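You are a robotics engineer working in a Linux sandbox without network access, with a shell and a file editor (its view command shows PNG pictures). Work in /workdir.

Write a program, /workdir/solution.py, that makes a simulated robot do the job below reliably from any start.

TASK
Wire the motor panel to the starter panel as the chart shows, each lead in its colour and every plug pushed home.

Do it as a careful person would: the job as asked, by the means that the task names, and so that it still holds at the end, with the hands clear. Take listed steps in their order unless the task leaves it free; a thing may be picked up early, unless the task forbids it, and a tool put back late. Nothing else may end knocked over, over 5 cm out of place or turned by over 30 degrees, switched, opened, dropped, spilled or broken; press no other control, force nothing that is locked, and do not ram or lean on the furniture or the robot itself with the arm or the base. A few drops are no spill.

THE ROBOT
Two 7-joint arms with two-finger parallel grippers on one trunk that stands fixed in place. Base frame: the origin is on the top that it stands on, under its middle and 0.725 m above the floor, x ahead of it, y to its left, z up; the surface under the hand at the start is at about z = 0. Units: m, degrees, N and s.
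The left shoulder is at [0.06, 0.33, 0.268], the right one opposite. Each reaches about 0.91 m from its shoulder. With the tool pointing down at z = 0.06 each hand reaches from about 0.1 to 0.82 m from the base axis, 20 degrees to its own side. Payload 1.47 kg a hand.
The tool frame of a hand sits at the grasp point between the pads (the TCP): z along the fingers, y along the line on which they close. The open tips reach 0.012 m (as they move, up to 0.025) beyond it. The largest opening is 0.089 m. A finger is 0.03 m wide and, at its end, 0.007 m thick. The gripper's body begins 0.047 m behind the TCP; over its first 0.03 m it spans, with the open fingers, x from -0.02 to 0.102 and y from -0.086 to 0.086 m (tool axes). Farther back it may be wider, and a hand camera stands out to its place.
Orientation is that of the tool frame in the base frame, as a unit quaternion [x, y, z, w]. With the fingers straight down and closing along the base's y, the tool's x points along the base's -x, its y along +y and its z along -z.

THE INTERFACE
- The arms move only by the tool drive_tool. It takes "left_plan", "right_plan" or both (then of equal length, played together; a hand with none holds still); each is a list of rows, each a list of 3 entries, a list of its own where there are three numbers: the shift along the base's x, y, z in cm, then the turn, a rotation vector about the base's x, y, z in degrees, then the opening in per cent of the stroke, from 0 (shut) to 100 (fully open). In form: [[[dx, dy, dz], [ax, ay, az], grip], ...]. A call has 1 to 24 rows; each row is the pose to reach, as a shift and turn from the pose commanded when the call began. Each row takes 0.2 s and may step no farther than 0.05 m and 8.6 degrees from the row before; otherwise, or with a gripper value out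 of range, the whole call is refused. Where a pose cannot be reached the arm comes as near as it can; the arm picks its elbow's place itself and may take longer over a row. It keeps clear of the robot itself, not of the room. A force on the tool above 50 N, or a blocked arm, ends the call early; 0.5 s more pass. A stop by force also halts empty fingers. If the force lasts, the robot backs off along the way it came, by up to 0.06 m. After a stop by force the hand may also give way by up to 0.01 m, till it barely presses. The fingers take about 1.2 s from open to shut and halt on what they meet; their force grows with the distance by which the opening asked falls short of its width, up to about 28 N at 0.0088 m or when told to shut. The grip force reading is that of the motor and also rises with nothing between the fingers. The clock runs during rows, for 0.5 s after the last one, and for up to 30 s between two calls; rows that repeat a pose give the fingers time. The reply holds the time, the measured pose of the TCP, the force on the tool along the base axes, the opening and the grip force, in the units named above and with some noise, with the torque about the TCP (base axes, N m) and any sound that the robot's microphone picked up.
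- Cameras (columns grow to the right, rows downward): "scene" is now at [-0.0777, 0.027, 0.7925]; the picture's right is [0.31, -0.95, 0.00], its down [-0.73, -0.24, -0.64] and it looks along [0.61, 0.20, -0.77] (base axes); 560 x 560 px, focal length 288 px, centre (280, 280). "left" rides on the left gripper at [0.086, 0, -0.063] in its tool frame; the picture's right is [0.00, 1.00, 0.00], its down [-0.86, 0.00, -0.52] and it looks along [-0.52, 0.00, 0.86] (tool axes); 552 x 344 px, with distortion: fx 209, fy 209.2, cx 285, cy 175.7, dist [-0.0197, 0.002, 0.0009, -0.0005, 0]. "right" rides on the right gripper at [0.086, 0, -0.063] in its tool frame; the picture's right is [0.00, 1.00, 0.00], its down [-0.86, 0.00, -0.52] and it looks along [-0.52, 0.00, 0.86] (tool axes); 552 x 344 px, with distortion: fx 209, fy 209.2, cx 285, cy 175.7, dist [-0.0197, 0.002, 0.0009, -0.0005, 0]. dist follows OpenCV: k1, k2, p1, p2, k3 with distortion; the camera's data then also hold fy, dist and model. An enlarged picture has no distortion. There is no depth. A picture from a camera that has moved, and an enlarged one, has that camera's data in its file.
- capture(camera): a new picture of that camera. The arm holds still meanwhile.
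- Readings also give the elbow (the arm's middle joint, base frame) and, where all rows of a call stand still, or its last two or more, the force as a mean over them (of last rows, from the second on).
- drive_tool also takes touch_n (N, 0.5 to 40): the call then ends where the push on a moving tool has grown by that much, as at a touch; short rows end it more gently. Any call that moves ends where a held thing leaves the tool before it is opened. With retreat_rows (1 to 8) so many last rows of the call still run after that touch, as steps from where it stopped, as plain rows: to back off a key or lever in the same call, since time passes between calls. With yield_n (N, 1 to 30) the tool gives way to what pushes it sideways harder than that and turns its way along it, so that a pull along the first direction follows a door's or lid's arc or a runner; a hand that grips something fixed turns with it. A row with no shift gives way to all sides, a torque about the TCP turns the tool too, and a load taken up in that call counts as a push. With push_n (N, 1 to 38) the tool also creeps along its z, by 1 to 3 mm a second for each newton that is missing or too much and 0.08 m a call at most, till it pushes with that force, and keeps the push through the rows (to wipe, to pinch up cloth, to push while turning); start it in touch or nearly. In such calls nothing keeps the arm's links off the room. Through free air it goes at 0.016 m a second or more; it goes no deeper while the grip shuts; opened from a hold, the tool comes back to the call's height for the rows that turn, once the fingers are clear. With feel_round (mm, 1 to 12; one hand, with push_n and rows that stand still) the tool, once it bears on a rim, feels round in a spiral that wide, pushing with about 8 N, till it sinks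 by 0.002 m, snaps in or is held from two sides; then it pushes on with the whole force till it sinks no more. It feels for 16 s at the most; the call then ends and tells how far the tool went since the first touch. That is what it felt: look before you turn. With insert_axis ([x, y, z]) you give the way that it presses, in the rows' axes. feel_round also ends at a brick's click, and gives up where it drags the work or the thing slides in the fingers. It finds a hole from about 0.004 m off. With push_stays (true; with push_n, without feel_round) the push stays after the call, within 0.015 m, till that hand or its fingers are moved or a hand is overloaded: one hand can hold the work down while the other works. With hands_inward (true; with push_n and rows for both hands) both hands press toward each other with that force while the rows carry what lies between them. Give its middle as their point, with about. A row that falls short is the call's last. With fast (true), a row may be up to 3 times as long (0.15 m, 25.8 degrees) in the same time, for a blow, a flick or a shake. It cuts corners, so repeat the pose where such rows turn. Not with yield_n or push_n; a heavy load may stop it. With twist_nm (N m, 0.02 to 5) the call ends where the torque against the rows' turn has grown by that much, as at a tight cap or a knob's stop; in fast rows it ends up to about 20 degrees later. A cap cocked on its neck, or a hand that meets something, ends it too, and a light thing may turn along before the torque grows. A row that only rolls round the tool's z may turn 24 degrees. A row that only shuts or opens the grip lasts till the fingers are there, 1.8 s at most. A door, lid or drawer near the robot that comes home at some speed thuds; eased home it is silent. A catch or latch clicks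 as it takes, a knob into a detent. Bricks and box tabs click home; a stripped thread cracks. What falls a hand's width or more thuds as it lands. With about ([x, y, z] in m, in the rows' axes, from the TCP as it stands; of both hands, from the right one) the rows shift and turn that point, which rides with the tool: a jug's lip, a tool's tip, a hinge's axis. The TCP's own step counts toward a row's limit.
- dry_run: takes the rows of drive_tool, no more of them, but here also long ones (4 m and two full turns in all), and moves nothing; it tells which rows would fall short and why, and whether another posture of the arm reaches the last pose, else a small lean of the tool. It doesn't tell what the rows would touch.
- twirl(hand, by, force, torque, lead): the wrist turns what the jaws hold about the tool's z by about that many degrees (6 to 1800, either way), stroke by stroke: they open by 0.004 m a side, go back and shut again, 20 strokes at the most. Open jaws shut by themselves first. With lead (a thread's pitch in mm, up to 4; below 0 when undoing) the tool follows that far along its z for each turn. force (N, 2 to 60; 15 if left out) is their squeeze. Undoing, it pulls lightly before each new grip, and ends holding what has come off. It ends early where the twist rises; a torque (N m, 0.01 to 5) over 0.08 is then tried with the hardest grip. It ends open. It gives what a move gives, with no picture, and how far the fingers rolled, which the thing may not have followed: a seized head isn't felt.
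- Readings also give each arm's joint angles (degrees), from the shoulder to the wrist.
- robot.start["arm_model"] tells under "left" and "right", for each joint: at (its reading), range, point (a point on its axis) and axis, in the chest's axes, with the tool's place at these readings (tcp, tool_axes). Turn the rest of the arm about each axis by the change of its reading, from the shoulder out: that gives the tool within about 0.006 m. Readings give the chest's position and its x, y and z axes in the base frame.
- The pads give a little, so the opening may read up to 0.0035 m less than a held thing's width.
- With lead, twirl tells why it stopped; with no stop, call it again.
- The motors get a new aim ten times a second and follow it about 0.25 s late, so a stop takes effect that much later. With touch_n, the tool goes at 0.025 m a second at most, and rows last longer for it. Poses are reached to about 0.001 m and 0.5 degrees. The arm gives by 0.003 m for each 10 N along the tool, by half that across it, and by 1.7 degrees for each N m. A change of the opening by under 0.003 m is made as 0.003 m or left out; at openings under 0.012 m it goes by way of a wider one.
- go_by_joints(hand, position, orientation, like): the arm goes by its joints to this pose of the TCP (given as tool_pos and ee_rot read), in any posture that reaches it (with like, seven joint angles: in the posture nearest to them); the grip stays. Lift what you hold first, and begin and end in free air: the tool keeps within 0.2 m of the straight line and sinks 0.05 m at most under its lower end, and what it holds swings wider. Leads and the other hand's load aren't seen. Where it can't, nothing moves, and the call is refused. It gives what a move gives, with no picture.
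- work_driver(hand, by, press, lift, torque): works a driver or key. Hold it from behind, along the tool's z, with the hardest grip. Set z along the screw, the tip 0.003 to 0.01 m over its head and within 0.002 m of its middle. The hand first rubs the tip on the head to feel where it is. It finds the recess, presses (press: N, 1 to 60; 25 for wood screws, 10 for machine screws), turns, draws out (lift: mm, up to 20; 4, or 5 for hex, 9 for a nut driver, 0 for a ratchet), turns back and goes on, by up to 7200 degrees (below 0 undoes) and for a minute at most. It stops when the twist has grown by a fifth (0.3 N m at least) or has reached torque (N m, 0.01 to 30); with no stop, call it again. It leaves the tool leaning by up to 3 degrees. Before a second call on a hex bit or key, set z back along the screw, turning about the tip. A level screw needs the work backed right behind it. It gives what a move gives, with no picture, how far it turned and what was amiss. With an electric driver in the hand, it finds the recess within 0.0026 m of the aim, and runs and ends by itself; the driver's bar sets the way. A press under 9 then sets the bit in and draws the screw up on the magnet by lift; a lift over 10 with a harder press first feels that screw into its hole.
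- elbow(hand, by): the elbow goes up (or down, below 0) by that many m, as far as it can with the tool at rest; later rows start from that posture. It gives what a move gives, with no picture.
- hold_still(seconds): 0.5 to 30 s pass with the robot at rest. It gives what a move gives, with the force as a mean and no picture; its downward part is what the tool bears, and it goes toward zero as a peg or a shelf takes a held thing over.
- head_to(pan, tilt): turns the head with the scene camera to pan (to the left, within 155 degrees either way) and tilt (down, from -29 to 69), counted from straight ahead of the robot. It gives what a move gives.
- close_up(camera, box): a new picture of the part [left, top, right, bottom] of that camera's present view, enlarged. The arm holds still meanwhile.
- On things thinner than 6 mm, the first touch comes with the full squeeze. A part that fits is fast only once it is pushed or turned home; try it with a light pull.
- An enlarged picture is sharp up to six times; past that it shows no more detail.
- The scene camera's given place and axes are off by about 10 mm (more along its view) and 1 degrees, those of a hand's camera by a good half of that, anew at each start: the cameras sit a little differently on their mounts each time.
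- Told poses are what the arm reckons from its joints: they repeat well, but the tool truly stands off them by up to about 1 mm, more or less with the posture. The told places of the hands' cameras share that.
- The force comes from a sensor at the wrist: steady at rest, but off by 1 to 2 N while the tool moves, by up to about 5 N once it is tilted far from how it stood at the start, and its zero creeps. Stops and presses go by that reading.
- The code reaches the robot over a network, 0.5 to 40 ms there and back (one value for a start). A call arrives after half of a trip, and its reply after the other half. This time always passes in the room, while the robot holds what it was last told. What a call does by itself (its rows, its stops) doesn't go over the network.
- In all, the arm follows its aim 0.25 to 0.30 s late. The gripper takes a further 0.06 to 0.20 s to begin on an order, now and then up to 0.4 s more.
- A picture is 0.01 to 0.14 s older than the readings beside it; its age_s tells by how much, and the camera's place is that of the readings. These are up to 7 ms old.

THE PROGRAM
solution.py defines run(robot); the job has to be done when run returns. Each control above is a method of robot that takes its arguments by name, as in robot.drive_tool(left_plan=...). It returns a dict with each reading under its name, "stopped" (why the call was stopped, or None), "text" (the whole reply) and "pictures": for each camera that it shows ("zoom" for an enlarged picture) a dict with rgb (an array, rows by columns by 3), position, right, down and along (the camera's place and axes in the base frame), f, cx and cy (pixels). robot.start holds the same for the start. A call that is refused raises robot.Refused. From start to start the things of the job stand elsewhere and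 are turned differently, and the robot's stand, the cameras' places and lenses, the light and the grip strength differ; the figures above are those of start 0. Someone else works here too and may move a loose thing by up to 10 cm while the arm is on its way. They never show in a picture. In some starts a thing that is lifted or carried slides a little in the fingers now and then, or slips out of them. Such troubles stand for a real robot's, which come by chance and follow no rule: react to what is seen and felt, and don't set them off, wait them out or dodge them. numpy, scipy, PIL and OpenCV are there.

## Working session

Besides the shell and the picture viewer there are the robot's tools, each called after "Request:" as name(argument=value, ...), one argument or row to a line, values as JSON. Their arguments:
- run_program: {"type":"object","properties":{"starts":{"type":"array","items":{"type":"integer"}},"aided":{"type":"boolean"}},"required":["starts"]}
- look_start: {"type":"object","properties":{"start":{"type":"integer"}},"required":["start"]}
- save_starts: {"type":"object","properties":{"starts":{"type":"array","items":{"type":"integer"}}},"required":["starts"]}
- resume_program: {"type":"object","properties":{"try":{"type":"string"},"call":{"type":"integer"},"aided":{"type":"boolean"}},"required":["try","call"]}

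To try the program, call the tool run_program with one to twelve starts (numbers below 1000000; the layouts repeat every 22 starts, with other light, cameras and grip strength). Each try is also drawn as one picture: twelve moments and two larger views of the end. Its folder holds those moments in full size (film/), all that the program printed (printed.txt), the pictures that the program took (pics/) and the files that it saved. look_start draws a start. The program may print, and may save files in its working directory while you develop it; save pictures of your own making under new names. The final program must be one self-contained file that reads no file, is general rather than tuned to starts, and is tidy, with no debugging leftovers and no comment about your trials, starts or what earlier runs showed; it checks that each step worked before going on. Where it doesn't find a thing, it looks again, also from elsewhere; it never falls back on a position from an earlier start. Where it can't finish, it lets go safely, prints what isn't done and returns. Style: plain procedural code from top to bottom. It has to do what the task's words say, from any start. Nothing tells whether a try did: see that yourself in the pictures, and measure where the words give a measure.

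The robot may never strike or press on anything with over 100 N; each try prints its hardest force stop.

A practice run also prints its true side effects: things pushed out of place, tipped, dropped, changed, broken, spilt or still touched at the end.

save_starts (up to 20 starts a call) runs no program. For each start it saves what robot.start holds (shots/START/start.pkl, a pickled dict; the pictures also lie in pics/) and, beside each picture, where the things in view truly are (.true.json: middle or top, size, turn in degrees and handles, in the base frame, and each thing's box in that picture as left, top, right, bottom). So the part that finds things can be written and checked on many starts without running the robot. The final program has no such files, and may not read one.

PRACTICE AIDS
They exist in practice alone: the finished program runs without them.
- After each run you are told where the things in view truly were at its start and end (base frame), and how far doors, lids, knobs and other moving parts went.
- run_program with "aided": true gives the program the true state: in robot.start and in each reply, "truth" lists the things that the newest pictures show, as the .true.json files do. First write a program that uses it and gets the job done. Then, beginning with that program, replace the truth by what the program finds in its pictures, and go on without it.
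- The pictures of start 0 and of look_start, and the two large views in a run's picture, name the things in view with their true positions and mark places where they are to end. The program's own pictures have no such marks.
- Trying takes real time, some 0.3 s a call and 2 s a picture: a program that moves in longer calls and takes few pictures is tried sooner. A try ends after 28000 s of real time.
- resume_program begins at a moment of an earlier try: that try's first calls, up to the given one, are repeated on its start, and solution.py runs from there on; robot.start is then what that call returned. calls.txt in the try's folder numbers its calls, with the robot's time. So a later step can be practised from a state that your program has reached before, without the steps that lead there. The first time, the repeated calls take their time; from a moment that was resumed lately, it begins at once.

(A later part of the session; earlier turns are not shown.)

```bash
cd /workdir; cat src/p1_cam.py src/p3_leads.py; cat tmp/steps.py tmp/v.py; ls runs | tail -30; nproc
```

```text
# ---------------------------------------------------------------- cameras

def unit(v):
    return np.asarray(v, float) / np.linalg.norm(v)


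def camera(pic, mount):
    """A picture's camera, corrected by the mount's error (turn and shift in the camera's own axes)."""
    told = np.array([pic['right'], pic['down'], pic['along']], float)
    return {'axes': Rot.from_rotvec(mount[:3]).as_matrix() @ told,
            'at': np.array(pic['position'], float) + mount[3:] @ told,
            'K': np.array([[pic['f'], 0, pic['cx']], [0, pic.get('fy', pic['f']), pic['cy']], [0, 0, 1.0]]),
            'dist': np.array(pic.get('dist', np.zeros(5)), float),
            'rgb': pic['rgb']}


def project(cam, points):
    q = (np.asarray(points, float) - cam['at']) @ cam['axes'].T
    depth = np.maximum(q[..., 2], 1e-4)
    x, y = np.clip(q[..., 0] / depth, -3, 3), np.clip(q[..., 1] / depth, -3, 3)
    k1, k2, p1, p2, k3 = cam['dist']
    r2 = x * x + y * y
    radial = 1 + r2 * (k1 + r2 * (k2 + r2 * k3))
    u = x * radial + 2 * p1 * x * y + p2 * (r2 + 2 * x * x)
    v = y * radial + 2 * p2 * x * y + p1 * (r2 + 2 * y * y)
    K = cam['K']
    return np.stack([K[0, 0] * u + K[0, 2], K[1, 1] * v + K[1, 2]], -1)


def on_plane(cam, pixels, point, normal):
    """Where the rays through these pixels meet a plane."""
    flat = cv2.undistortPoints(np.reshape(pixels, (-1, 1, 2)).astype(float), cam['K'], cam['dist']).reshape(-1, 2)
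    rays = np.c_[flat, np.ones(len(flat))] @ cam['axes']
    hits = cam['at'] + rays * (np.dot(point - cam['at'], normal) / (rays @ normal))[:, None]
    return hits.reshape(np.shape(pixels)[:-1] + (3,))


def grid(corner, across, down, width, height):
    """Points of a plane, one for each pixel of a picture of that plane."""
    return corner + np.arange(width)[None, :, None] * across + np.arange(height)[:, None, None] * down


def sample(cam, points, image=None):
    """The picture (or an image of its size) at these points, and which of them are in view."""
    image = cam['rgb'] if image is None else image
    uv = project(cam, points).astype(np.float32)
    seen = (uv >= 0).all(-1) & (uv[..., 0] <= image.shape[1] - 1) & (uv[..., 1] <= image.shape[0] - 1)
    return cv2.remap(image.astype(np.float32), uv[..., 0], uv[..., 1], cv2.INTER_LINEAR,
                     borderMode=cv2.BORDER_REPLICATE), seen


# ---------------------------------------------------------------- leads on the table

def ramp(value, low, high):
    return np.clip((value - low) / (high - low), 0, 1)


def panel_corners(panel, margin=0.0):
    along, out = panel_axes(panel)
    foot = panel[:3] * [1, 1, 0]
    return np.array([foot + a * (PANEL_HALF + margin) * along + b * out + c * UP for a in (-1, 1)
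                     for b in (margin, -PANEL_DEPTH - margin) for c in (0, PANEL_TOP + margin)])


def colour_shares(ratio):
    """For colours given as ratios to a neutral ground's: how much each belongs to each of the leads' colours."""
    red, green, blue = np.moveaxis(ratio, -1, 0)
    hue = np.degrees(np.arctan2(np.sqrt(3) * (green - blue), 2 * red - green - blue))
    spread, light = np.ptp(ratio, axis=-1), np.log(ratio.mean(-1))
    fullness = spread / ratio.max(-1)
    vivid = ramp(spread, 0.25, 0.5)
    return {'red': vivid * ((hue > -25) & (hue <= 8)),
            'brown': ramp(spread, 0.13, 0.26) * ((hue > 8) & (hue <= 34)),
            'yellow': vivid * ((hue > 34) & (hue <= 80)),
            'green': ramp(spread, 0.2, 0.4) * ((hue > 80) & (hue <= 170)),
            'blue': vivid * ramp(fullness, 0.15, 0.25) * ((hue > -170) & (hue <= -100)),
            'grey': (1 - ramp(fullness, 0.18, 0.26)) * ramp(light + np.clip(blue - red, -0.1, 0.1), 0.17, 0.32),
            'black': (1 - ramp(spread, 0.13, 0.22)) * ramp(2 * np.clip(np.log(blue / red), 0, 0.1) - light, 0.2, 0.5)}


def table_view(cam, panels, middle, half_x, half_y, step):
    """The table seen from straight above, with a map of each lead colour; columns run along +x, rows along -y."""
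    corner = np.array([middle[0] - half_x, middle[1] + half_y, PLUG_Z])
    points = grid(corner, np.array([step, 0, 0]), np.array([0, -step, 0]), int(2 * half_x / step), int(2 * half_y / step))
    rgb, seen = sample(cam, points)
    hidden = np.zeros(cam['rgb'].shape[:2], np.uint8)
    for panel in panels:
        cv2.fillConvexPoly(hidden, cv2.convexHull(project(cam, panel_corners(panel, 0.003)).astype(np.int32)), 1)
    seen &= (sample(cam, points, hidden)[0] == 0) & (np.linalg.norm((points - SHOULDER)[..., :2], axis=2) > 0.085)
    logs = np.log(cv2.GaussianBlur(rgb, (0, 0), 0.0005 / step) + 6)
    if seen.sum() < 500:
        seen[:] = False
        tint = np.zeros_like(logs)
    else:
        cast = logs - logs.mean(2, keepdims=True)
        bare = seen & (np.linalg.norm(cast - np.median(cast[seen], 0), axis=2) < 0.14)
        bare = cv2.erode(bare.astype(np.uint8), np.ones((3, 3), np.uint8)) > 0
        nearest = ndimage.distance_transform_edt(~bare, return_distances=False, return_indices=True)
        shrink = step / 0.002
        small = cv2.resize(rgb[tuple(nearest)], None, fx=shrink, fy=shrink, interpolation=cv2.INTER_AREA)
        ground = cv2.GaussianBlur(cv2.medianBlur(small.astype(np.uint8), 31).astype(np.float32), (0, 0), 1.5)
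        tint = logs - np.log(cv2.resize(ground, rgb.shape[1::-1], interpolation=cv2.INTER_LINEAR) + 6)
    maps = {name: (share * seen).astype(np.float32) for name, share in colour_shares(np.exp(tint)).items()}
    solid = sum(maps.values()) - maps['black'] * ramp(tint.mean(2), -0.9, -0.6)
    return {'corner': corner, 'step': step, 'from': cam['at'], 'rgb': rgb, 'light': tint.mean(2) * seen, 'seen': seen, 'maps': maps,
            'solid': np.minimum(solid, 1)}


def plug_axes(yaw):
    """Unit vectors toward a plug's pin and across it; at yaw 0 the pin points along -y."""
    return np.array([[np.sin(yaw), -np.cos(yaw), 0.0], [np.cos(yaw), np.sin(yaw), 0.0]])


def view_at(view, image, points):
    """An image of a table view, read at these points; zero outside it."""
    pixels = ((np.asarray(points)[..., :2] - view['corner'][:2]) * [1, -1] / view['step']).astype(np.float32)
    return cv2.remap(image.astype(np.float32, copy=False), pixels.reshape(-1, 1, 2), None, cv2.INTER_LINEAR).reshape(pixels.shape[:-1])


def plug_parts():
    """The corners of a plug's cord, neck, body, pin and top face: along its axis, across it and upward."""
    turn = np.radians(np.arange(0, 360, 30))
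    ring = np.c_[np.cos(turn), np.sin(turn)]
    square = np.array([(a * u, b * v) for u, v in ((1, 0.68), (0.68, 1)) for a in (-1, 1) for b in (-1, 1)]) * PLUG_WIDTH / 2
    return [np.array([(along, *point) for along, section in sections for point in section]) for sections in (
        ((PLUG_REAR - 0.018, 0.0022 * ring), (PLUG_REAR, 0.0022 * ring)),
        ((PLUG_REAR, 0.0043 * ring), (BODY_REAR, 0.0043 * ring)),
        ((BODY_REAR, 0.75 * square), (BODY_REAR + 0.002, square), (BODY_FRONT, square)),
        ((BODY_FRONT, 0.002 * ring), (PIN_TIP, 0.0018 * ring)),
        ((BODY_REAR + 0.002, square[5::2]), (BODY_FRONT, square[5::2])))]


def plug_picture(view, at, yaw, parts, shades):
    """How a plug would look in a table view if it lay there, with its parts in these shades."""
    half, eye = int(0.052 / view['step']), view['from'] - at
    axes = np.array([*plug_axes(yaw), UP])
    canvas = np.zeros((4 * half + 2, 4 * half + 2), np.float32)
    for n in (0, 1, 2, 3, 4) if eye @ axes[0] > 0 else (3, 2, 1, 0, 4):
        corners = parts[n] @ axes
        flat = eye[:2] + (corners - eye)[:, :2] * eye[2] / (eye[2] - corners[:, 2:])
        pixels = 2 * (half + 0.25 + flat * [1, -1] / view['step'])
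        cv2.fillConvexPoly(canvas, cv2.convexHull(np.int32(16 * pixels)), shades[n], shift=4)
    return cv2.resize(canvas, None, fx=0.5, fy=0.5, interpolation=cv2.INTER_AREA)


def detail(image, step):
    """An image without its grain and without its broad shading."""
    return cv2.GaussianBlur(image, (0, 0), 0.0007 / step) - cv2.GaussianBlur(image, (0, 0), 0.007 / step)


def find_plugs(view, colour, yaws=range(0, 360, 10)):
    """The plugs of one colour in a table view, best first; a score near 1 is a full match."""
    maps, step, parts = view['maps'], view['step'], plug_parts()
    if colour == 'black':
        others = np.minimum(sum(maps[name] for name in COLOURS if name not in ('black', 'grey')), 1)
        image, shades = np.clip(-view['light'], -0.5, 1) * (1 - others), (0.8, 0.6, 0.9, -0.5, 0.3)
    elif colour == 'grey':
        image, shades = maps[colour], (1, 1, 0.6, 0.8, 1)
    else:
        image, shades = maps[colour] - 0.5 * maps['grey'], (1, 1, 1, -0.4, 1)
    reach = int(0.018 / step)
    border = int(0.052 / step) + reach
    image = np.pad(detail(image.astype(np.float32), step), border)
    thick, plugs = cv2.GaussianBlur(maps[colour], (0, 0), 0.004 / step), []
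    for _ in range(8):
        _, most, _, (column, row) = cv2.minMaxLoc(thick)
        if most < 0.45:
            break
        cv2.circle(thick, (column, row), int(0.014 / step), 0, -1)
        patch = image[row:row + 2 * border + 1, column:column + 2 * border + 1]
        spot = view['corner'] + np.array([column, -row, 0]) * step

        def match(yaw):
            picture = plug_picture(view, spot, np.radians(yaw), parts, shades)
            pattern = detail(picture, step)
            _, fit, _, place = cv2.minMaxLoc(cv2.matchTemplate(patch, pattern, cv2.TM_CCORR) / np.linalg.norm(pattern))
            return fit, yaw, place, pattern, picture

        coarse = max(map(match, yaws), key=lambda fit: fit[0])[1]
        _, yaw, (left, top), pattern, picture = max(map(match, coarse + np.arange(-6, 7, 1.5)), key=lambda fit: fit[0])
        near = cv2.GaussianBlur(np.abs(picture), (0, 0), 0.002 / step) > 0.01
        seen = patch[top:top + len(pattern), left:left + len(pattern)][near]
        plugs.append({'colour': colour, 'at': spot + np.array([left - reach, reach - top, 0]) * step,
                      'yaw': (np.radians(yaw) + np.pi) % (2 * np.pi) - np.pi,
                      'score': seen @ unit(pattern[near]) / (np.linalg.norm(seen) + 1e-6)})
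    return distinct(plugs)


def distinct(plugs):
    """The plugs, best first, without second sightings of the same one."""
    kept = []
    for plug in sorted(plugs, key=lambda plug: -plug['score']):
        if not any((np.abs(plug_axes(other['yaw']) @ (plug['at'] - other['at'])) < [0.04, 0.011]).all() for other in kept):
            kept.append(plug)
    return kept


def passes_under(view, colour, other):
    """Whether a lead's cord runs up to another lead and comes out again on its far side."""
    own, top = (view['maps'][name] * view['solid'] for name in (colour, other))
    size = int(0.02 / view['step'])
    rows, columns = np.nonzero((top > 0.7) & (cv2.dilate(own, np.ones((size, size), np.uint8)) > 0.7))
    spots, hits = view['corner'][:2] + np.c_[columns, -rows][:2000] * view['step'], 0
    for turn, gap in product(np.radians(np.arange(0, 180, 6)), (0.005, 0.009, 0.014) if len(spots) else ()):
        way = np.array([np.cos(turn), np.sin(turn)])
        beyond, between = np.outer([-1, 1], gap + np.array([0, 0.003, 0.006, 0.009])).ravel(), np.linspace(-gap, gap, 9)
        hits += np.sum((view_at(view, own, spots[:, None] + beyond[:, None] * way).min(1) > 0.6)
                       & (view_at(view, view['solid'], spots[:, None] + between[:, None] * way).mean(1) > 0.7))
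    return hits >= 5
import sys,re,glob
# one line per step with its notable events
for run in sys.argv[1:]:
    L=open(glob.glob(f'/workdir/runs/{run}')[0]+'/log.txt').read().split('\n'); print('==',run)
    cur=None; t=0; n=0
    for i,l in enumerate(L):
        m=re.match(r'\s+([\d.]+) \[',l)
        if m: t=float(m.group(1))
        if l.startswith('STEP'):
            if cur: print(cur)
            n+=1; cur='%d L%d t%d '%(n,i+1,t)+re.sub(r"array|[{}()'\[\]]|, 0.0062|plug|  +",'',l[5:]).replace(': ',' ').replace('0.','.').replace(', ',',')
        elif cur:
            if l.startswith('survey') and not l.startswith('survey 2') and not l.startswith('survey 1'): cur+=' |sv'+l[7]
            if 'near []' in l: cur+=' NOTSEEN'
            if l.startswith('   dry'): cur+=' dry'
            if l.startswith('!'): cur+=' '+l
            for k,v in (('snap','S'),('pop','POP'),('thud','THUD'),('left the tool','SLIP'),('above 50','F50'),('blocked','BLOCK'),('changed by as much','t'),('in row 3 (left hand): it sank','f'),('gave up','GAVEUP')):
                if m and k in l: cur+=' '+v
            if m and 'stopped' in l and not any(k in l for k in ('left the tool','changed by as much','it sank')): cur+=' <'+l[l.index('stopped')+28:][:28]+'>'
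    print(cur)
import sys, glob, cv2, numpy as np, os
# usage: v.py run cols scale n1 n2 ...
run=glob.glob(f'/workdir/runs/{sys.argv[1]}*')[0]; cols=int(sys.argv[2]); sc=float(sys.argv[3])
fs=[]
for n in sys.argv[4:]:
    if '-' in n:
        a,b=map(int,n.split('-')); fs+=[f for f in sorted(glob.glob(run+'/pics/*.png'),key=lambda f:int(os.path.basename(f).split('_')[0])) if a<=int(os.path.basename(f).split('_')[0])<=b]
    else: fs+=sorted(glob.glob(run+'/pics/%03d_*.png'%int(n)))
ims=[]
for f in fs:
    im=cv2.imread(f); c=np.zeros((348,552,3),np.uint8)
    if im.shape[0]>348: im=cv2.resize(im,(348,348),interpolation=cv2.INTER_AREA)
    c[:im.shape[0],:im.shape[1]]=im
    c=cv2.resize(c,None,fx=sc,fy=sc,interpolation=cv2.INTER_CUBIC if sc>1 else cv2.INTER_AREA)
    cv2.putText(c,os.path.basename(f)[:-4],(3,14),0,0.5,(255,0,255),1); ims.append(c)
while len(ims)%cols: ims.append(ims[0]*0)
cv2.imwrite('/workdir/tmp/a.png',np.vstack([np.hstack(ims[i:i+cols]) for i in range(0,len(ims),cols)]))
006_start9
007_start0
008_start0
009_start0
010_start0
011_start0
011_start1
011_start10
011_start2
011_start3
011_start4
011_start5
011_start6
011_start7
011_start8
011_start9
012_start2
012_start3
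012_start4
012_start5
012_start7
012_start8
013_start0
013_start11
013_start14
013_start7
014_start0
014_start11
014_start14
014_start7
2
```

```bash
cd /workdir; python tmp/steps.py 014_start0; ls runs/014_start0; cat runs/014_start0/printed.txt | tail
```

```text
== 014_start0
1 L34 t34  grey,.386,.255,park .4155,.2996
2 L68 t61  blue,.626,.192,park .6555,.2546
3 L105 t88  blue,.57 ,.185,park .5955,.2696
4 L142 t120  red,.675,.157,park .7305,.2246
5 L179 t150  red,.692,.178,park .7305,.2246
6 L216 t183  red,.737,.174,park .7605,.2846
7 L253 t218  brown,.526,.155,socket 13 f S <: the force on the tool pass> POP f S t
8 L295 t270  blue,.635,.246,park .5805,.2846 t
9 L321 t297  blue,.635,.246,park .5805,.2846 t
10 L347 t324  brown,.48 ,.149,socket 6 f S t
11 L385 t367  green,.417,.166,park .2955,.1946
12 L419 t393  green,.359,.165,park .4605,.2996 THUD THUD |sv5
13 L452 t432  red,.734,.248,socket 10 f S t |sv5
14 L483 t486  red,.794,.269,park .7605,.2696 t t |sv5
15 L511 t532  red,.767,.258,socket 2 |sv5
16 L527 t563  red,.768,.258,socket 2 |sv5
17 L543 t593  red,.767,.258,socket 2 |sv5
18 L559 t624 socket 10,landing .432 ,.2789,un 10 POP f S t |sv5
19 L595 t683 socket 10,landing .432 ,.2789,un 10 POP f S t |sv5
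20 L631 t744  red,.487,.243,socket 2 |sv5
21 L655 t783  red,.487,.242,socket 2 f t t |sv5
22 L695 t871  red,.509,.282,socket 2 f S t |sv5
23 L729 t931  yellow,.247,.171,socket 1 f S t |sv5
24 L759 t979  yellow,.179,.161,park .2805,.2246 t |sv5
25 L782 t1013  yellow,.18,.16,park .2805,.2246 |sv5
26 L808 t1052  yellow,.226,.209,park .2805,.2246 |sv5
27 L834 t1092  yellow,.222,.205,park .2805,.2246 t |sv5
28 L860 t1131  yellow,.225,.208,park .2805,.2246 t |sv5
29 L886 t1171  yellow,.224,.207,park .2805,.2246 t |sv5
30 L909 t1205  yellow,.224,.207,park .2805,.2246 t |sv5
31 L935 t1245  yellow,.226,.209,park .2805,.2246 t |sv5
32 L958 t1281 socket 9,landing .3979,.279 ,un 1 POP f S t <: the force on the tool pass> |sv5
33 L991 t1338  yellow,.333,.193,socket 1 f S t |sv5
34 L1022 t1392  black,.8,.119,park .7455,.2096 t |sv5
35 L1047 t1428 socket 8,landing .3638,.2791, blue,.645,.259 t |sv5
36 L1070 t1461 socket 8,landing .3638,.2791, blue,.647,.256 t |sv5
37 L1093 t1494  black,.799,.119,park .7455,.2096 t |sv5
38 L1118 t1529 socket 8,landing .3638,.2791, blue,.647,.256 t |sv5
39 L1141 t1560  black,.857,.113,park .7455,.2096 t |sv5
40 L1166 t1597 socket 8,landing .3638,.2791, blue,.647,.256 t |sv5
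41 L1189 t1629  black,.858,.112,park .7455,.2096 t |sv5
42 L1214 t1667  black,.797,.12 ,park .7455,.2096 t |sv5
43 L1239 t1705  black,.859,.112,park .7605,.2246 t SLIP |sv5
44 L1264 t1740 socket 8,landing .3638,.2791, blue,.633,.244 t |sv5
45 L1287 t1772  black,.796,.12 ,park .7455,.2096
calls.txt
film
film.png
log.txt
pics
printed.txt
solution.py
seated 6 True 1794.5
```

```bash
cd /workdir; ls runs/014_start0/pics | head -80 | tr '\n' ' '; sed -n 1,70p runs/014_start0/log.txt | cut -c1-170
```

```text
000_left.json 000_left.png 000_right.json 000_right.png 000_scene.json 000_scene.png 005_left.json 005_left.png 007_left.json 007_left.png 008_zoom.json 008_zoom.png 010_left.json 010_left.png 013_left.json 013_left.png 015_left.json 015_left.png 017_left.json 017_left.png 020_left.json 020_left.png 021_zoom.json 021_zoom.png 024_zoom.json 024_zoom.png 026_zoom.json 026_zoom.png 029_zoom.json 029_zoom.png 033_zoom.json 033_zoom.png 044_zoom.json 044_zoom.png 047_zoom.json 047_zoom.png 051_zoom.json 051_zoom.png 065_zoom.json 065_zoom.png 068_zoom.json 068_zoom.png 072_zoom.json 072_zoom.png 086_zoom.json 086_zoom.png 089_zoom.json 089_zoom.png 093_zoom.json 093_zoom.png 1000_zoom.json 1000_zoom.png 1010_zoom.json 1010_zoom.png 1013_zoom.json 1013_zoom.png 1015_zoom.json 1015_zoom.png 1017_zoom.json 1017_zoom.png 1019_zoom.json 1019_zoom.png 1022_zoom.json 1022_zoom.png 1030_zoom.json 1030_zoom.png 1032_zoom.json 1032_zoom.png 1034_zoom.json 1034_zoom.png 1036_zoom.json 1036_zoom.png 1038_zoom.json 1038_zoom.png 1041_zoom.json 1041_zoom.png 1051_zoom.json 1051_zoom.png 1053_zoom.json 1053_zoom.png        7.7 [0.5003, 0.2122, 0.2497] [ 0. 35. -0.] F [-0.6, -0.4, 0.1] w 0.0888 
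       9.3 [0.3647, 0.1569, 0.182] [-0. 49.  0.] F [-1.0, -0.6, -0.2] w 0.0888 
       11.2 [0.3961, 0.1251, 0.1772] [-28.  30.  -0.] F [-0.4, -0.3, -0.2] w 0.0888 
       13.4 [0.3654, 0.1302, 0.1522] [0. 5. 0.] F [0.1, -0.1, 0.1] w 0.0888 
       15.5 [0.6361, 0.1303, 0.1534] [-0.  5. -0.] F [0.0, 0.0, 0.1] w 0.0888 
       17.8 [0.6051, 0.1269, 0.1769] [28. 30.  0.] F [-0.2, -0.3, 0.5] w 0.0888 
       19.8 [0.6365, 0.158, 0.1824] [ 0. 50. -0.] F [-0.9, -0.4, 0.0] w 0.0888 
[-0.005069313199810286, 0.000651348154438591, -0.003370346215208996, -0.0017571678796272183, -0.0031053151244873067, 0.0029648200969702807] [[0.36775776351942757, 0.07437
       26.0 [0.6221, 0.1488, 0.3201] [-0. 59. -0.] F [-0.8, -0.5, -0.3] w 0.0888 
       29.1 [0.6942, 0.1566, 0.3458] [  0. -10.  15.] F [0.3, 0.2, 0.6] w 0.0888 
       34.8 [0.2651, 0.1549, 0.3422] [ -0. -10.  -0.] F [0.4, 0.0, 0.1] w 0.0888 
survey 2 
      brown [0.526 0.155] yaw 5 s0.95 t0.0 under 
      brown [0.47  0.151] yaw 5 s0.87 t0.0 under 
      black [0.857 0.114] yaw 2 s0.82 t5.0 
      black [0.801 0.117] yaw -5 s0.82 t2.0 
      grey [0.329 0.257] yaw -2 s0.87 t1.3 under 
      grey [0.386 0.255] yaw 0 s0.81 t0.7 under 
      red [0.675 0.157] yaw -21 s0.92 t0.0 
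      red [0.729 0.138] yaw -18 s0.92 t0.0 
      yellow [0.191 0.168] yaw 4 s0.88 t1.4 
      yellow [0.247 0.172] yaw 4 s0.87 t0.0 
      blue [0.626 0.193] yaw 13 s0.93 t0.0 
      blue [0.57  0.181] yaw 11 s0.93 t0.0 
      green [0.365 0.145] yaw 22 s0.95 t0.0 
      green [0.417 0.166] yaw 23 s0.94 t0.0
   plan brown 8.0 [5.7 0.7 0.  5.7 0.  3.7]
   plan black 7.0 [ 8.4 20.9 10.   5.4 16.1  7.7]
   plan grey 10.0 [6.7 5.  7.6 6.1 2.7 5.4]
   plan red 6.0 [3.3 6.2 0.7 3.3 9.  3. ]
   plan yellow 5.0 [4.9 4.4 7.5 3.5 2.1 3.4]
   plan blue 5.7 [3.9 3.7 0.  3.9 0.  0.7]
   plan green 4.7 [4.1 0.  3.7 4.1 3.7 0. ]
STEP {'plug': ('grey', array([0.386, 0.255])), 'park': array([0.4155, 0.2996, 0.0062])}
       43.7 [0.3865, 0.2455, 0.1463] [-0. -0. -0.] F [0.1, 0.0, 0.0] w 0.0216 
   near [(array([0.3859, 0.2548]), -2, 0.86, 0.1)] (array([0.3861, 0.2646, 0.0257]), (0.0, 0, 0))
       45.4 [0.3867, 0.2642, 0.1104] [-1.  0.  0.] F [0.0, 0.1, 0.2] w 0.0216 
       46.4 [0.3857, 0.2643, 0.0485] [-1.  0.  0.] F [0.1, 0.1, 0.0] w 0.0216 
       47.6 [0.3866, 0.2649, 0.0307] [-1.  0.  0.] F [0.3, 0.3, -0.1] w 0.0216 
       49.2 [0.3866, 0.2648, 0.0307] [-1. -0. -0.] F [0.4, 0.2, -0.1] w 0.0129 
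       50.3 [0.3866, 0.2648, 0.0306] [-1. -0. -0.] F [0.3, 0.2, 0.0] w 0.0216 
       51.9 [0.3857, 0.265, 0.0557] [-1.  0. -0.] F [0.2, -0.1, 0.1] w 0.0216 
       53.0 [0.3866, 0.2648, 0.1452] [-2.  0.  0.] F [0.5, 0.2, 0.4] w 0.0216 
       54.9 [0.2643, 0.1559, 0.3417] [  0. -10.   0.] F [0.4, 0.2, 0.1] w 0.0888 
       61.7 [0.6953, 0.1566, 0.347] [ -0. -10.  15.] F [0.2, -0.5, 0.9] w 0.0888 
survey 2 
      brown [0.526 0.155] yaw 5 s0.94 t0.0 under 
      brown [0.471 0.151] yaw 7 s0.89 t0.0 under 
      black [0.857 0.114] yaw 2 s0.83 t5.0 
      black [0.801 0.117] yaw -5 s0.81 t2.0 
      grey [0.331 0.257] yaw 0 s0.89 t1.7 under 
      grey [0.387 0.253] yaw 2 s0.81 t3.7 under 
      red [0.675 0.157] yaw -21 s0.93 t0.0 
      red [0.729 0.139] yaw -18 s0.91 t0.0 
      yellow [0.191 0.168] yaw 3 s0.87 t1.4 
      yellow [0.248 0.172] yaw 4 s0.87 t0.0 
      blue [0.626 0.192] yaw 13 s0.93 t0.0 
      blue [0.57  0.181] yaw 11 s0.93 t0.0 
      green [0.366 0.145] yaw 23 s0.95 t0.0 
      green [0.417 0.167] yaw 23 s0.94 t0.0
   plan brown 8.0 [5.7 0.7 0.  5.7 0.  3.7]
   plan black 7.0 [ 8.5 20.8 10.   5.5 16.   7.7]
   plan grey 10.0 [7.1 8.3 7.9 9.1 6.  8.4]
   plan red 6.0 [3.3 6.4 0.7 3.3 9.2 3. ]
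   plan yellow 5.0 [4.9 4.4 7.5 3.5 2.1 3.4]
   plan blue 8.7 [3.9 3.7 0.  3.9 0.  0.7]
   plan green 7.7 [4.1 0.  3.7 4.1 3.7 0. ]
STEP {'plug': ('blue', array([0.626, 0.192])), 'park': array([0.6555, 0.2546, 0.0062])}
       68.5 [0.6273, 0.1824, 0.1446] [13. -0.  0.] F [0.3, 0.2, -0.2] w 0.0216 
   near [(array([0.6259, 0.1937]), 13, 0.96, 0.0)] (array([0.6233, 0.202 , 0.0257]), (13.000000000000005, 0, 0))
```

View /workdir/start0/pics/000_scene.png

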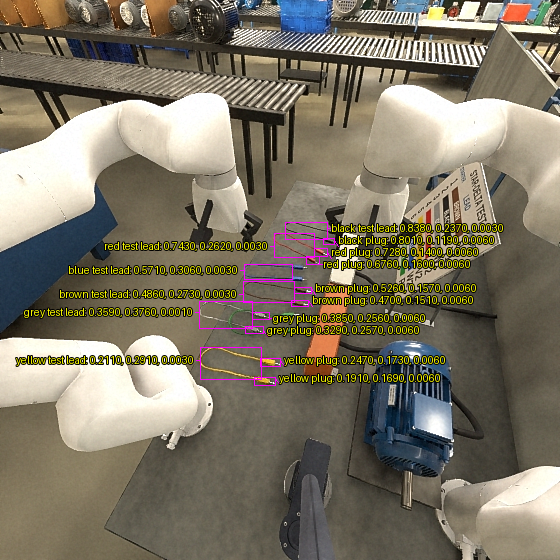

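```bash
cd /workdir; python tmp/v.py 014_start0 3 1 26 29 86 89 107 110; grep -n "THUD\|thud" runs/014_start0/log.txt | cut -c1-220; sed -n 385,452p runs/014_start0/log.txt | cut -c1-150 | grep -v "plan\|yaw"
```

```text
428:       409.1 [0.4612, 0.3094, 0.0278] [ 0. -0.  0.] F [0.1, 0.0, 0.3] w 0.0123 ['heard: thud, thud, thud']
430:       411.6 [0.4611, 0.3103, 0.0534] [-0.  0.  0.] F [0.3, -0.1, -0.1] w 0.0216 ['heard: thud, thud']
STEP {'plug': ('green', array([0.417, 0.166])), 'park': array([0.2955, 0.1946, 0.0062])}
       373.7 [0.4207, 0.1574, 0.1457] [23. -0. -1.] F [0.8, -0.1, 0.2] w 0.0216 
   near [(array([0.4166, 0.1664]), 21, 0.96, 0.0)] (array([0.4129, 0.1754, 0.0257]), (22.999999999999993, 0, 0))
       375.3 [0.4133, 0.1755, 0.1078] [22.  0.  1.] F [0.3, -0.1, 0.3] w 0.0216 
       376.5 [0.412, 0.1759, 0.0451] [21.  0. -0.] F [0.3, -0.5, 0.1] w 0.0216 
       377.7 [0.4136, 0.1753, 0.0279] [21.  0. -0.] F [0.3, -0.1, 0.1] w 0.0216 
       378.9 [0.4136, 0.1753, 0.0279] [21.  0. -0.] F [0.2, -0.1, 0.2] w 0.0123 
       379.6 [0.4129, 0.1751, 0.0435] [22.  0.  0.] F [0.2, -0.2, -0.2] w 0.0123 
       380.9 [0.2956, 0.2052, 0.0463] [-0. -0.  0.] F [0.3, -0.2, -0.1] w 0.0123 
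       382.2 [0.296, 0.2047, 0.0288] [-0.  0. -0.] F [0.1, -0.4, 0.2] w 0.0123 
       383.1 [0.296, 0.2047, 0.0287] [-0.  0. -0.] F [-0.1, -0.4, 0.2] w 0.0216 
       384.7 [0.2961, 0.2051, 0.0538] [-0.  0. -0.] F [0.1, 0.0, -0.3] w 0.0216 
       385.8 [0.2955, 0.2052, 0.145] [0. 0. 0.] F [0.2, -0.2, 0.1] w 0.0216 
       387.5 [0.266, 0.1554, 0.3436] [  0. -10.  -0.] F [0.4, 0.3, 0.1] w 0.0888 
       393.4 [0.694, 0.1562, 0.3461] [  0. -10.  15.] F [0.4, 0.0, 0.3] w 0.0888 
survey 2 
STEP {'plug': ('green', array([0.359, 0.165])), 'park': array([0.4605, 0.2996, 0.0062])}
       400.4 [0.3646, 0.1564, 0.1449] [28. -0. -0.] F [0.1, -0.3, 0.1] w 0.0216 
   near [(array([0.3587, 0.1646]), 27, 0.96, 0.0)] (array([0.3542, 0.1738, 0.0257]), (28.500000000000007, 0, 0))
       401.9 [0.3542, 0.1736, 0.1081] [27. -0.  0.] F [0.2, -0.1, 0.1] w 0.0216 
       402.9 [0.3542, 0.1737, 0.0454] [27. -0. -0.] F [0.2, -0.1, 0.0] w 0.0216 
       404.3 [0.3538, 0.1729, 0.0271] [27.  0.  0.] F [-0.1, 0.0, -0.1] w 0.0216 
       405.6 [0.3538, 0.1729, 0.027] [27.  0.  0.] F [0.0, 0.0, 0.1] w 0.0123 
       406.4 [0.3538, 0.173, 0.0433] [27.  0.  0.] F [0.3, -0.3, 0.0] w 0.0123 
       407.9 [0.4606, 0.3089, 0.045] [ 0. -0. -0.] F [0.4, -0.3, 0.3] w 0.0123 
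       409.1 [0.4612, 0.3094, 0.0278] [ 0. -0.  0.] F [0.1, 0.0, 0.3] w 0.0123 ['heard: thud, thud, thud']
       410.1 [0.4612, 0.3094, 0.0278] [ 0. -0.  0.] F [0.2, -0.1, 0.3] w 0.0216 
       411.6 [0.4611, 0.3103, 0.0534] [-0.  0.  0.] F [0.3, -0.1, -0.1] w 0.0216 ['heard: thud, thud']
       412.7 [0.4606, 0.3097, 0.1448] [-0. -0.  0.] F [0.3, -0.8, 0.0] w 0.0216 
       414.9 [0.2657, 0.156, 0.3424] [  1. -10.  -0.] F [0.4, 0.1, -0.1] w 0.0888 
       419.1 [0.6943, 0.1552, 0.3457] [ -0. -10.  15.] F [0.6, -0.3, 0.3] w 0.0888 
       423.1 [0.7705, 0.1313, 0.2273] [  0. -10.  20.] F [0.0, 0.1, -0.1] w 0.0888 
       428.2 [0.4997, 0.1906, 0.2532] [ -0. -10.   0.] F [0.2, -0.4, 0.4] w 0.0888 
       432.2 [0.2053, 0.0809, 0.2534] [ -0. -10.   0.] F [0.6, -0.2, -0.2] w 0.0888 
survey 5 
STEP {'plug': ('red', array([0.734, 0.248])), 'socket': 10}
```

View /workdir/tmp/a.png

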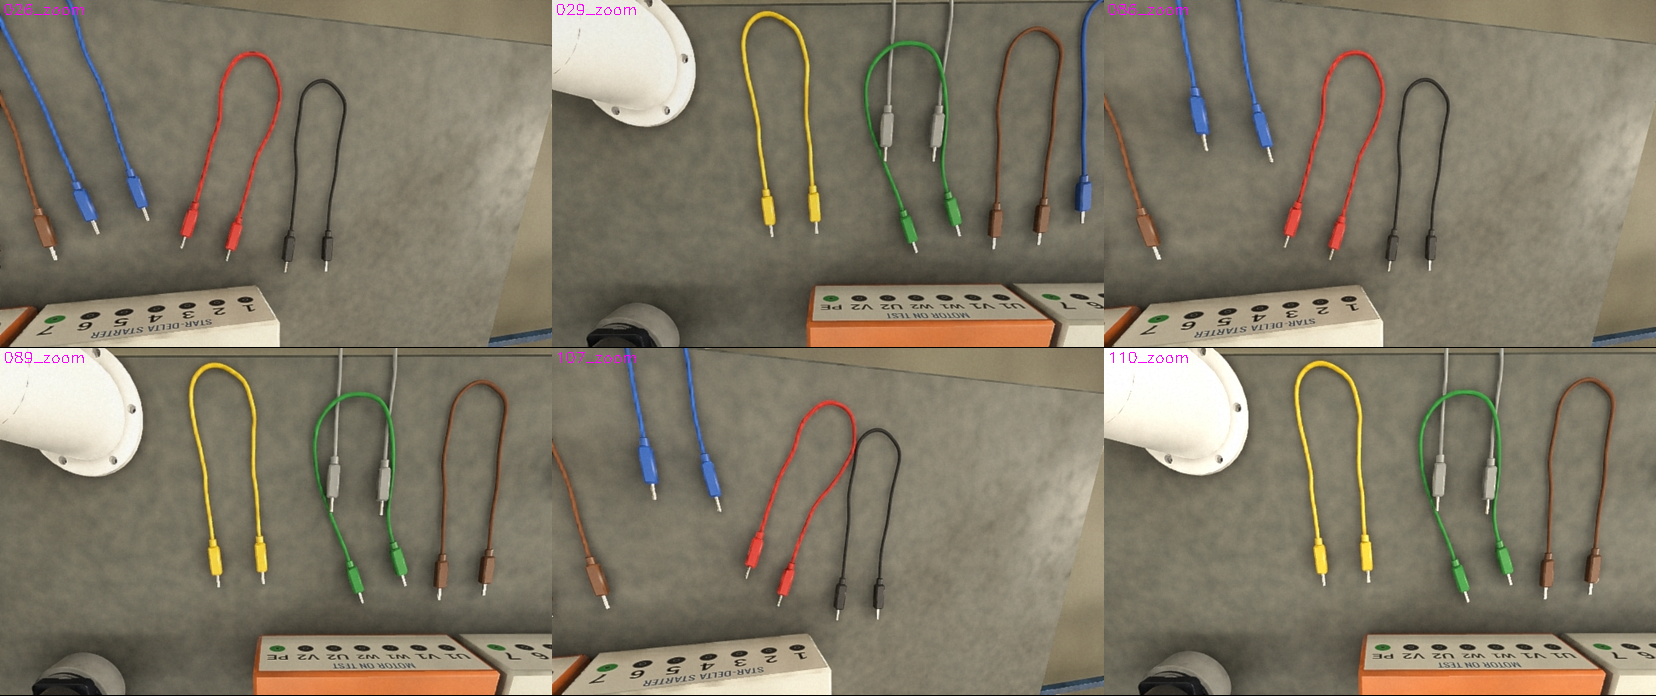

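```bash
cd /workdir; f=runs/014_start0/log.txt; for r in 253,275 295,304 483,500 511,515 559,582 759,768 834,843 1022,1031 1047,1056; do sed -n ${r}p $f | cut -c1-230 | sed 's/stopped: the plan was stopped//; s/  */ /g'; echo; done
```

```text
STEP {'plug': ('brown', array([0.526, 0.155])), 'socket': 13}
 227.3 [0.527, 0.1449, 0.1463] [ 6. -0. -0.] F [0.2, -0.2, -0.1] w 0.0216 
 near [(array([0.5261, 0.155 ]), 5, 0.96, 0.0)] (array([0.5248, 0.1648, 0.0257]), (5.4999999999999885, 0, 0))
 229.4 [0.5253, 0.1651, 0.1081] [ 6. 0. -0.] F [0.4, -0.1, 0.1] w 0.0216 
 230.4 [0.5252, 0.1654, 0.0452] [ 6. 0. -0.] F [0.3, -0.2, 0.1] w 0.0216 
 231.7 [0.5247, 0.1644, 0.0278] [ 6. -0. 0.] F [0.4, -0.1, 0.3] w 0.0216 
 232.8 [0.5248, 0.1644, 0.0276] [ 6. -0. 0.] F [0.3, 0.0, 0.3] w 0.0123 
 234.0 [0.5231, 0.1848, 0.1449] [6. 0. 0.] F [0.7, 0.2, -0.1] w 0.0123 
 235.7 [0.7343, 0.1321, 0.1452] [-0. -0. -0.] F [-0.1, 0.1, 0.5] w 0.0123 
 237.4 [0.7344, 0.1227, 0.0899] [-0. -0. -0.] F [0.4, -0.2, 0.3] w 0.0123 
 238.7 [0.7338, 0.1172, 0.0723] [ 0. -0. -0.] F [0.3, -0.3, 0.3] w 0.0123 
 241.9 [0.7343, 0.1002, 0.0725] [ 1. -1. -1.] F [0.1, 0.7, 0.6] w 0.0123 ['the left tool went since the first touch: [0.0, -0.0069, 0.0007]', 'stopped in row 3 (left hand): it sank and bears again, or is held from two sides;
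 243.1 [0.7344, 0.0997, 0.0731] [ 1. -3. -1.] F [-6.9, 19.5, 5.7] w 0.0123 ['left hand out of reach, approached as far as the arm can: row 3 (row 3: the arm is stretched; short by 0.0 m a']
 243.8 [0.7346, 0.0958, 0.0714] [-0. 0. -0.] F [-7.0, 13.0, 4.3] w 0.0129 ['heard: snap']
 246.8 [0.7345, 0.0947, 0.0711] [ 0. -1. -1.] F [-15.5, 31.4, 9.0] w 0.0129 
 248.8 [0.7348, 0.091, 0.0699] [-0. -1. -1.] F [-1.9, 1.2, 1.1] w 0.0123 ['stopped in row 8 (left hand): the force on the tool passed its limit at 56 N (the readings are from after the ']
 249.6 [0.7354, 0.1155, 0.0698] [-0. 0. 0.] F [0.2, 0.0, 0.2] w 0.0123 ['heard: pop']
 250.3 [0.7339, 0.1181, 0.0719] [-0. -0. -0.] F [0.3, -0.2, -0.1] w 0.0123 
 254.3 [0.7344, 0.0953, 0.0705] [-0. -3. -1.] F [0.5, 1.1, 0.4] w 0.0123 ['the left tool went since the first touch: [0.0003, -0.0064, 0.0009]', 'stopped in row 3 (left hand): it sank and bears again, or is held from two sid
 255.1 [0.734, 0.0963, 0.0694] [-0. -0. 0.] F [1.2, 0.6, 0.7] w 0.0123 
 258.1 [0.7346, 0.0911, 0.0699] [ 0. -1. -0.] F [-15.8, 22.8, 8.5] w 0.0129 ['heard: snap']
 258.7 [0.7344, 0.0911, 0.07] [ 0. -1. -0.] F [-0.3, 0.3, 0.9] w 0.0123 ['stopped in row 1 (left hand): the force on the tool changed by as much as was asked; the commanded pose now li']
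 259.6 [0.7344, 0.0911, 0.0699] [ 0. -1. -0.] F [0.4, 0.0, 0.3] w 0.0216 

STEP {'plug': ('blue', array([0.635, 0.246])), 'park': array([0.5805, 0.2846, 0.0062])}
 280.5 [0.6375, 0.2354, 0.1472] [17. -0. 0.] F [0.5, -0.1, 0.0] w 0.0213 
 near [(array([0.635 , 0.2464]), 17, 0.89, 0.28)] (array([0.6317, 0.2551, 0.0257]), (17.00000000000001, 0, 0))
 283.1 [0.6315, 0.2574, 0.1091] [17. -0. -0.] F [0.3, 0.1, 0.1] w 0.0213 
 284.8 [0.6328, 0.2548, 0.0492] [17. 0. 0.] F [0.4, 0.1, 0.1] w 0.0213 
 286.3 [0.6328, 0.256, 0.0389] [17. 0. 1.] F [0.4, 0.3, 2.4] w 0.0213 ['stopped in row 1 (left hand): the force on the tool changed by as much as was asked; the commanded pose now li']
 287.0 [0.633, 0.256, 0.0388] [17. 0. -0.] F [-0.1, 0.0, 2.4] w 0.0213 
 288.6 [0.6319, 0.2555, 0.0627] [17. 0. 1.] F [0.5, 0.2, 0.1] w 0.0213 
 289.7 [0.6317, 0.2555, 0.1446] [17. 0. 1.] F [0.1, 0.0, -0.4] w 0.0213 
 291.4 [0.694, 0.1557, 0.3466] [ 0. -10. 15.] F [0.5, -0.3, 0.0] w 0.0888 

STEP {'plug': ('red', array([0.794, 0.269])), 'park': array([0.7605, 0.2696, 0.0062])}
 494.6 [0.7803, 0.2722, 0.1463] [79. 10. -0.] F [0.2, 0.0, -0.1] w 0.0207 
 near [(array([0.7951, 0.2689]), 78, 0.96, 0.0)] (array([0.7801, 0.2715, 0.0272]), (78.5, 10, 0))
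 496.8 [0.7684, 0.2742, 0.1044] [78. 10. 0.] F [0.2, -0.2, 0.4] w 0.0207 
 497.7 [0.7785, 0.2717, 0.0434] [79. 10. -0.] F [0.3, -0.3, 0.4] w 0.0207 
 499.3 [0.7812, 0.272, 0.0282] [79. 10. 0.] F [-0.3, -0.1, 1.3] w 0.0207 ['stopped in row 1 (left hand): the force on the tool changed by as much as was asked; the commanded pose now li']
 500.1 [0.7814, 0.272, 0.0282] [79. 10. 0.] F [0.1, -0.2, 2.3] w 0.0207 
 501.2 [0.7814, 0.2707, 0.0281] [78. 10. -0.] F [0.1, -1.3, 3.5] w 0.0123 
 502.1 [0.7805, 0.2718, 0.0423] [79. 10. 0.] F [0.3, -0.1, 0.2] w 0.0123 
 505.0 [0.7606, 0.2799, 0.0466] [-0. -0. 0.] F [0.5, 0.0, 0.3] w 0.0123 
 506.5 [0.7611, 0.2797, 0.0319] [ 0. 0. -0.] F [0.3, 0.0, 0.6] w 0.0123 ['stopped in row 1 (left hand): the force on the tool changed by as much as was asked; the commanded pose now li']
 507.7 [0.7611, 0.2797, 0.0317] [ 0. 0. -0.] F [0.3, -0.2, 0.1] w 0.0216 
 509.2 [0.7608, 0.2803, 0.0564] [ 0. 0. -0.] F [0.4, -0.1, -0.1] w 0.0216 
 510.5 [0.7608, 0.2802, 0.146] [ 0. 0. -0.] F [0.4, -0.1, 0.6] w 0.0216 
 512.6 [0.6942, 0.155, 0.3453] [ -0. -10. 15.] F [0.4, 0.0, 0.3] w 0.0888 
 518.1 [0.2652, 0.1566, 0.3428] [ 0. -10. 0.] F [0.6, 0.1, 0.1] w 0.0888 
 522.8 [0.7713, 0.1291, 0.2289] [ -0. -10. 20.] F [0.3, -0.9, 1.0] w 0.0888 
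 527.6 [0.4997, 0.1929, 0.2519] [ -0. -10. 0.] F [0.6, -0.2, 0.0] w 0.0888 

STEP {'plug': ('red', array([0.767, 0.258])), 'socket': 2}
 540.5 [0.767, 0.2496, 0.1475] [54. 0. -0.] F [0.5, -0.1, -0.2] w 0.0213 ['left hand out of reach, approached as far as the arm can: row 16 (row 16: the arm is stretched; short by 0.009']
 543.2 [0.6934, 0.1553, 0.3449] [ 0. -10. 15.] F [0.5, 0.0, -0.1] w 0.0888 
 548.3 [0.2652, 0.1575, 0.3428] [ -0. -10. 0.] F [0.9, -0.1, 0.2] w 0.0888 
 554.0 [0.7704, 0.1294, 0.2283] [ 0. -10. 20.] F [0.6, -0.3, 0.4] w 0.0888 

STEP {'socket': 10, 'landing': array([0.432 , 0.2789, 0.0062]), 'unplug': 10}
 631.3 [0.6325, 0.0981, 0.145] [-0. 0. -0.] F [0.6, -0.3, 0.3] w 0.0213 
 632.0 [0.6322, 0.0974, 0.1134] [-0. -0. 0.] F [0.4, -0.6, 1.0] w 0.0213 
 634.2 [0.6307, 0.0987, 0.069] [-0. -0. 0.] F [0.3, -0.2, 0.3] w 0.0207 
 635.4 [0.6318, 0.0991, 0.0697] [ 0. -0. -0.] F [3.0, 0.5, 0.2] w 0.0123 
 636.2 [0.6311, 0.1286, 0.0692] [-0. 0. -0.] F [0.9, 0.1, -0.1] w 0.0129 ['heard: pop']
 638.0 [0.6302, 0.1479, 0.1436] [-0. 0. -0.] F [0.0, 0.0, -0.1] w 0.0123 
 640.5 [0.6304, 0.2293, 0.4611] [-0. 0. 10.] F [0.1, -0.2, 0.4] w 0.0123 
 643.0 [0.4086, 0.2291, 0.4603] [ 0. -0. -0.] F [0.1, -0.3, -0.2] w 0.0123 
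 644.9 [0.4075, 0.2286, 0.4601] [ 0. -0. -0.] F [0.2, -0.2, -0.1] w 0.0123 
 646.0 [0.4071, 0.2294, 0.3498] [-0. -0. -0.] F [0.1, 0.0, -0.2] w 0.0123 
 647.4 [0.5077, 0.2088, 0.2502] [-0. -0. -0.] F [0.3, 0.0, -0.2] w 0.0123 
 648.9 [0.6312, 0.132, 0.1458] [-0. 0. 0.] F [0.4, -0.2, 0.5] w 0.0123 
 650.0 [0.6317, 0.1231, 0.09] [ 0. 0. -0.] F [0.1, 0.0, -0.3] w 0.0123 
 651.3 [0.6321, 0.117, 0.0719] [-0. 0. 0.] F [0.5, -0.2, 0.1] w 0.0123 
 654.6 [0.6324, 0.1037, 0.0708] [-0. -2. -0.] F [0.0, 1.2, -0.4] w 0.0123 ['the left tool went since the first touch: [0.0002, -0.0063, 0.0009]', 'stopped in row 3 (left hand): it sank and bears again, or is held from two si
 655.4 [0.632, 0.1044, 0.0697] [-0. -0. 0.] F [0.5, 0.7, -1.0] w 0.0123 
 658.3 [0.6324, 0.0982, 0.0695] [ 0. -1. -1.] F [-10.7, 24.3, 7.4] w 0.0129 ['heard: snap']
 659.4 [0.632, 0.0984, 0.0692] [ 0. -1. -0.] F [-0.2, 1.1, -0.1] w 0.0123 ['stopped in row 1 (left hand): the force on the tool changed by as much as was asked; the commanded pose now li']
 660.3 [0.632, 0.0983, 0.0692] [ 0. -1. -0.] F [0.3, 0.0, 0.1] w 0.0216 
 661.9 [0.6321, 0.0986, 0.0945] [ 0. -1. -0.] F [0.4, -0.1, 0.1] w 0.0216 
 662.8 [0.6317, 0.0985, 0.1444] [ 0. -1. -0.] F [0.3, 0.0, -0.5] w 0.0216 
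 664.7 [0.6948, 0.1557, 0.3464] [ 0. -10. 15.] F [0.2, 0.4, 0.0] w 0.0888 
 669.5 [0.2655, 0.1564, 0.3421] [ -0. -10. 0.] F [0.2, 0.0, 0.1] w 0.0888 

STEP {'plug': ('yellow', array([0.179, 0.161])), 'park': array([0.2805, 0.2246, 0.0062])}
 986.0 [0.1923, 0.1371, 0.1437] [-38. 0. -10.] F [0.3, 0.0, -0.2] w 0.0216 
 near [(array([0.1789, 0.1615]), -38, 0.95, 0.0)] (array([0.1884, 0.1661, 0.0284]), (-38.49999999999994, 0, -10))
 987.6 [0.1985, 0.158, 0.1058] [-39. -0. -10.] F [0.3, 0.1, -0.3] w 0.0216 
 988.5 [0.1909, 0.1658, 0.0448] [-39. -0. -10.] F [0.5, 0.0, -0.1] w 0.0216 
 990.1 [0.189, 0.1662, 0.0279] [-39. -0. -10.] F [0.2, -0.6, 1.2] w 0.0216 ['stopped in row 1 (left hand): the force on the tool changed by as much as was asked; the commanded pose now li']
 990.8 [0.1895, 0.1659, 0.0277] [-38. 0. -10.] F [1.8, 1.9, 3.7] w 0.0213 
 992.2 [0.1889, 0.1655, 0.0275] [-38. 0. -10.] F [0.3, -1.1, 3.2] w 0.0129 
 993.1 [0.1884, 0.1667, 0.0268] [-38. 0. -10.] F [-0.7, 0.1, 1.6] w 0.0216 
 994.6 [0.192, 0.1633, 0.0508] [-39. 0. -10.] F [0.6, -0.5, -0.4] w 0.0216 

STEP {'plug': ('yellow', array([0.222, 0.205])), 'park': array([0.2805, 0.2246, 0.0062])}
 1098.2 [0.224, 0.1789, 0.1449] [-63. 0. -10.] F [0.7, -0.3, -0.1] w 0.0216 
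 near [(array([0.2217, 0.206 ]), -64, 0.95, 0.0)] (array([0.2326, 0.2063, 0.0284]), (-62.99999999999995, 0, -10))
 1099.7 [0.2394, 0.1945, 0.1058] [-64. -0. -10.] F [0.4, -0.2, 0.0] w 0.0216 
 1100.6 [0.2334, 0.2039, 0.0451] [-64. -0. -10.] F [0.5, -0.4, 0.0] w 0.0216 
 1102.2 [0.2326, 0.2059, 0.0279] [-65. -0. -10.] F [0.2, 0.2, 1.3] w 0.0213 ['stopped in row 1 (left hand): the force on the tool changed by as much as was asked; the commanded pose now li']
 1102.9 [0.2327, 0.2056, 0.0277] [-65. -0. -10.] F [-0.3, 0.0, 3.0] w 0.0213 
 1104.2 [0.2332, 0.2057, 0.0272] [-65. -0. -10.] F [0.1, -0.1, 3.0] w 0.0123 
 1105.0 [0.2331, 0.207, 0.0423] [-65. -0. -10.] F [0.4, -0.3, -0.4] w 0.0123 
 1107.5 [0.2804, 0.2343, 0.0452] [-0. 0. -0.] F [0.3, -0.4, -0.1] w 0.0123 

STEP {'plug': ('black', array([0.8 , 0.119])), 'park': array([0.7455, 0.2096, 0.0062])}
 1398.8 [0.7628, 0.1137, 0.1451] [-7. -0. 15.] F [0.7, -0.9, 0.4] w 0.0213 
 near [(array([0.8006, 0.1193]), -7, 0.78, 0.0)] (array([0.7952, 0.1292, 0.0294]), (-6.999999999999972, 0, 15))
 1400.6 [0.7755, 0.1313, 0.1045] [-7. -0. 15.] F [0.2, -0.8, 0.4] w 0.0213 
 1401.7 [0.7909, 0.1304, 0.0451] [-7. 0. 15.] F [0.3, -0.6, 0.2] w 0.0213 
 1403.2 [0.7951, 0.1306, 0.0291] [-7. -0. 15.] F [0.5, -0.7, 0.8] w 0.0213 ['stopped in row 1 (left hand): the force on the tool changed by as much as was asked; the commanded pose now li']
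 1404.0 [0.7952, 0.1306, 0.0291] [-7. -0. 15.] F [0.2, -0.7, 2.3] w 0.0213 
 1405.1 [0.7952, 0.1305, 0.0292] [-7. 0. 15.] F [-0.4, -0.6, 2.7] w 0.0132 
 1406.2 [0.7956, 0.1304, 0.0288] [-7. 0. 15.] F [0.4, -0.8, 3.2] w 0.0207 
 1407.8 [0.7884, 0.1313, 0.0521] [-7. 0. 15.] F [0.1, -0.9, 0.8] w 0.0213 

STEP {'socket': 8, 'landing': array([0.3638, 0.2791, 0.0062]), 'plug': ('blue', array([0.645, 0.259]))}
 1434.1 [0.645, 0.2487, 0.1476] [ 4. 0. -0.] F [0.4, -0.7, 0.0] w 0.0216 
 near [(array([0.6464, 0.2564]), 6, 0.87, 0.39), (array([0.6326, 0.2462]), 16, 0.86, 0.47)] (array([0.6441, 0.2691, 0.0257]), (4.000000000000005, 0, 0))
 1436.0 [0.645, 0.2661, 0.1096] [ 6. 0. -0.] F [0.2, -0.7, 0.0] w 0.0216 
 1437.1 [0.6456, 0.267, 0.049] [6. 0. 0.] F [0.4, -0.6, -0.2] w 0.0216 
 1438.5 [0.6458, 0.267, 0.038] [5. 0. 0.] F [-0.3, -0.6, 0.9] w 0.0216 ['stopped in row 1 (left hand): the force on the tool changed by as much as was asked; the commanded pose now li']
 1439.2 [0.6459, 0.2669, 0.0381] [5. 0. 0.] F [-0.1, -0.5, 0.6] w 0.0216 
 1441.5 [0.6464, 0.2663, 0.0625] [5. 0. 0.] F [0.2, -1.0, 0.0] w 0.0216 
 1442.7 [0.6462, 0.2661, 0.1439] [ 5. 0. -0.] F [0.4, -1.2, -0.2] w 0.0216 
 1444.4 [0.6936, 0.1564, 0.3463] [ -0. -10. 15.] F [0.4, -0.6, 0.1] w 0.0888 
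```

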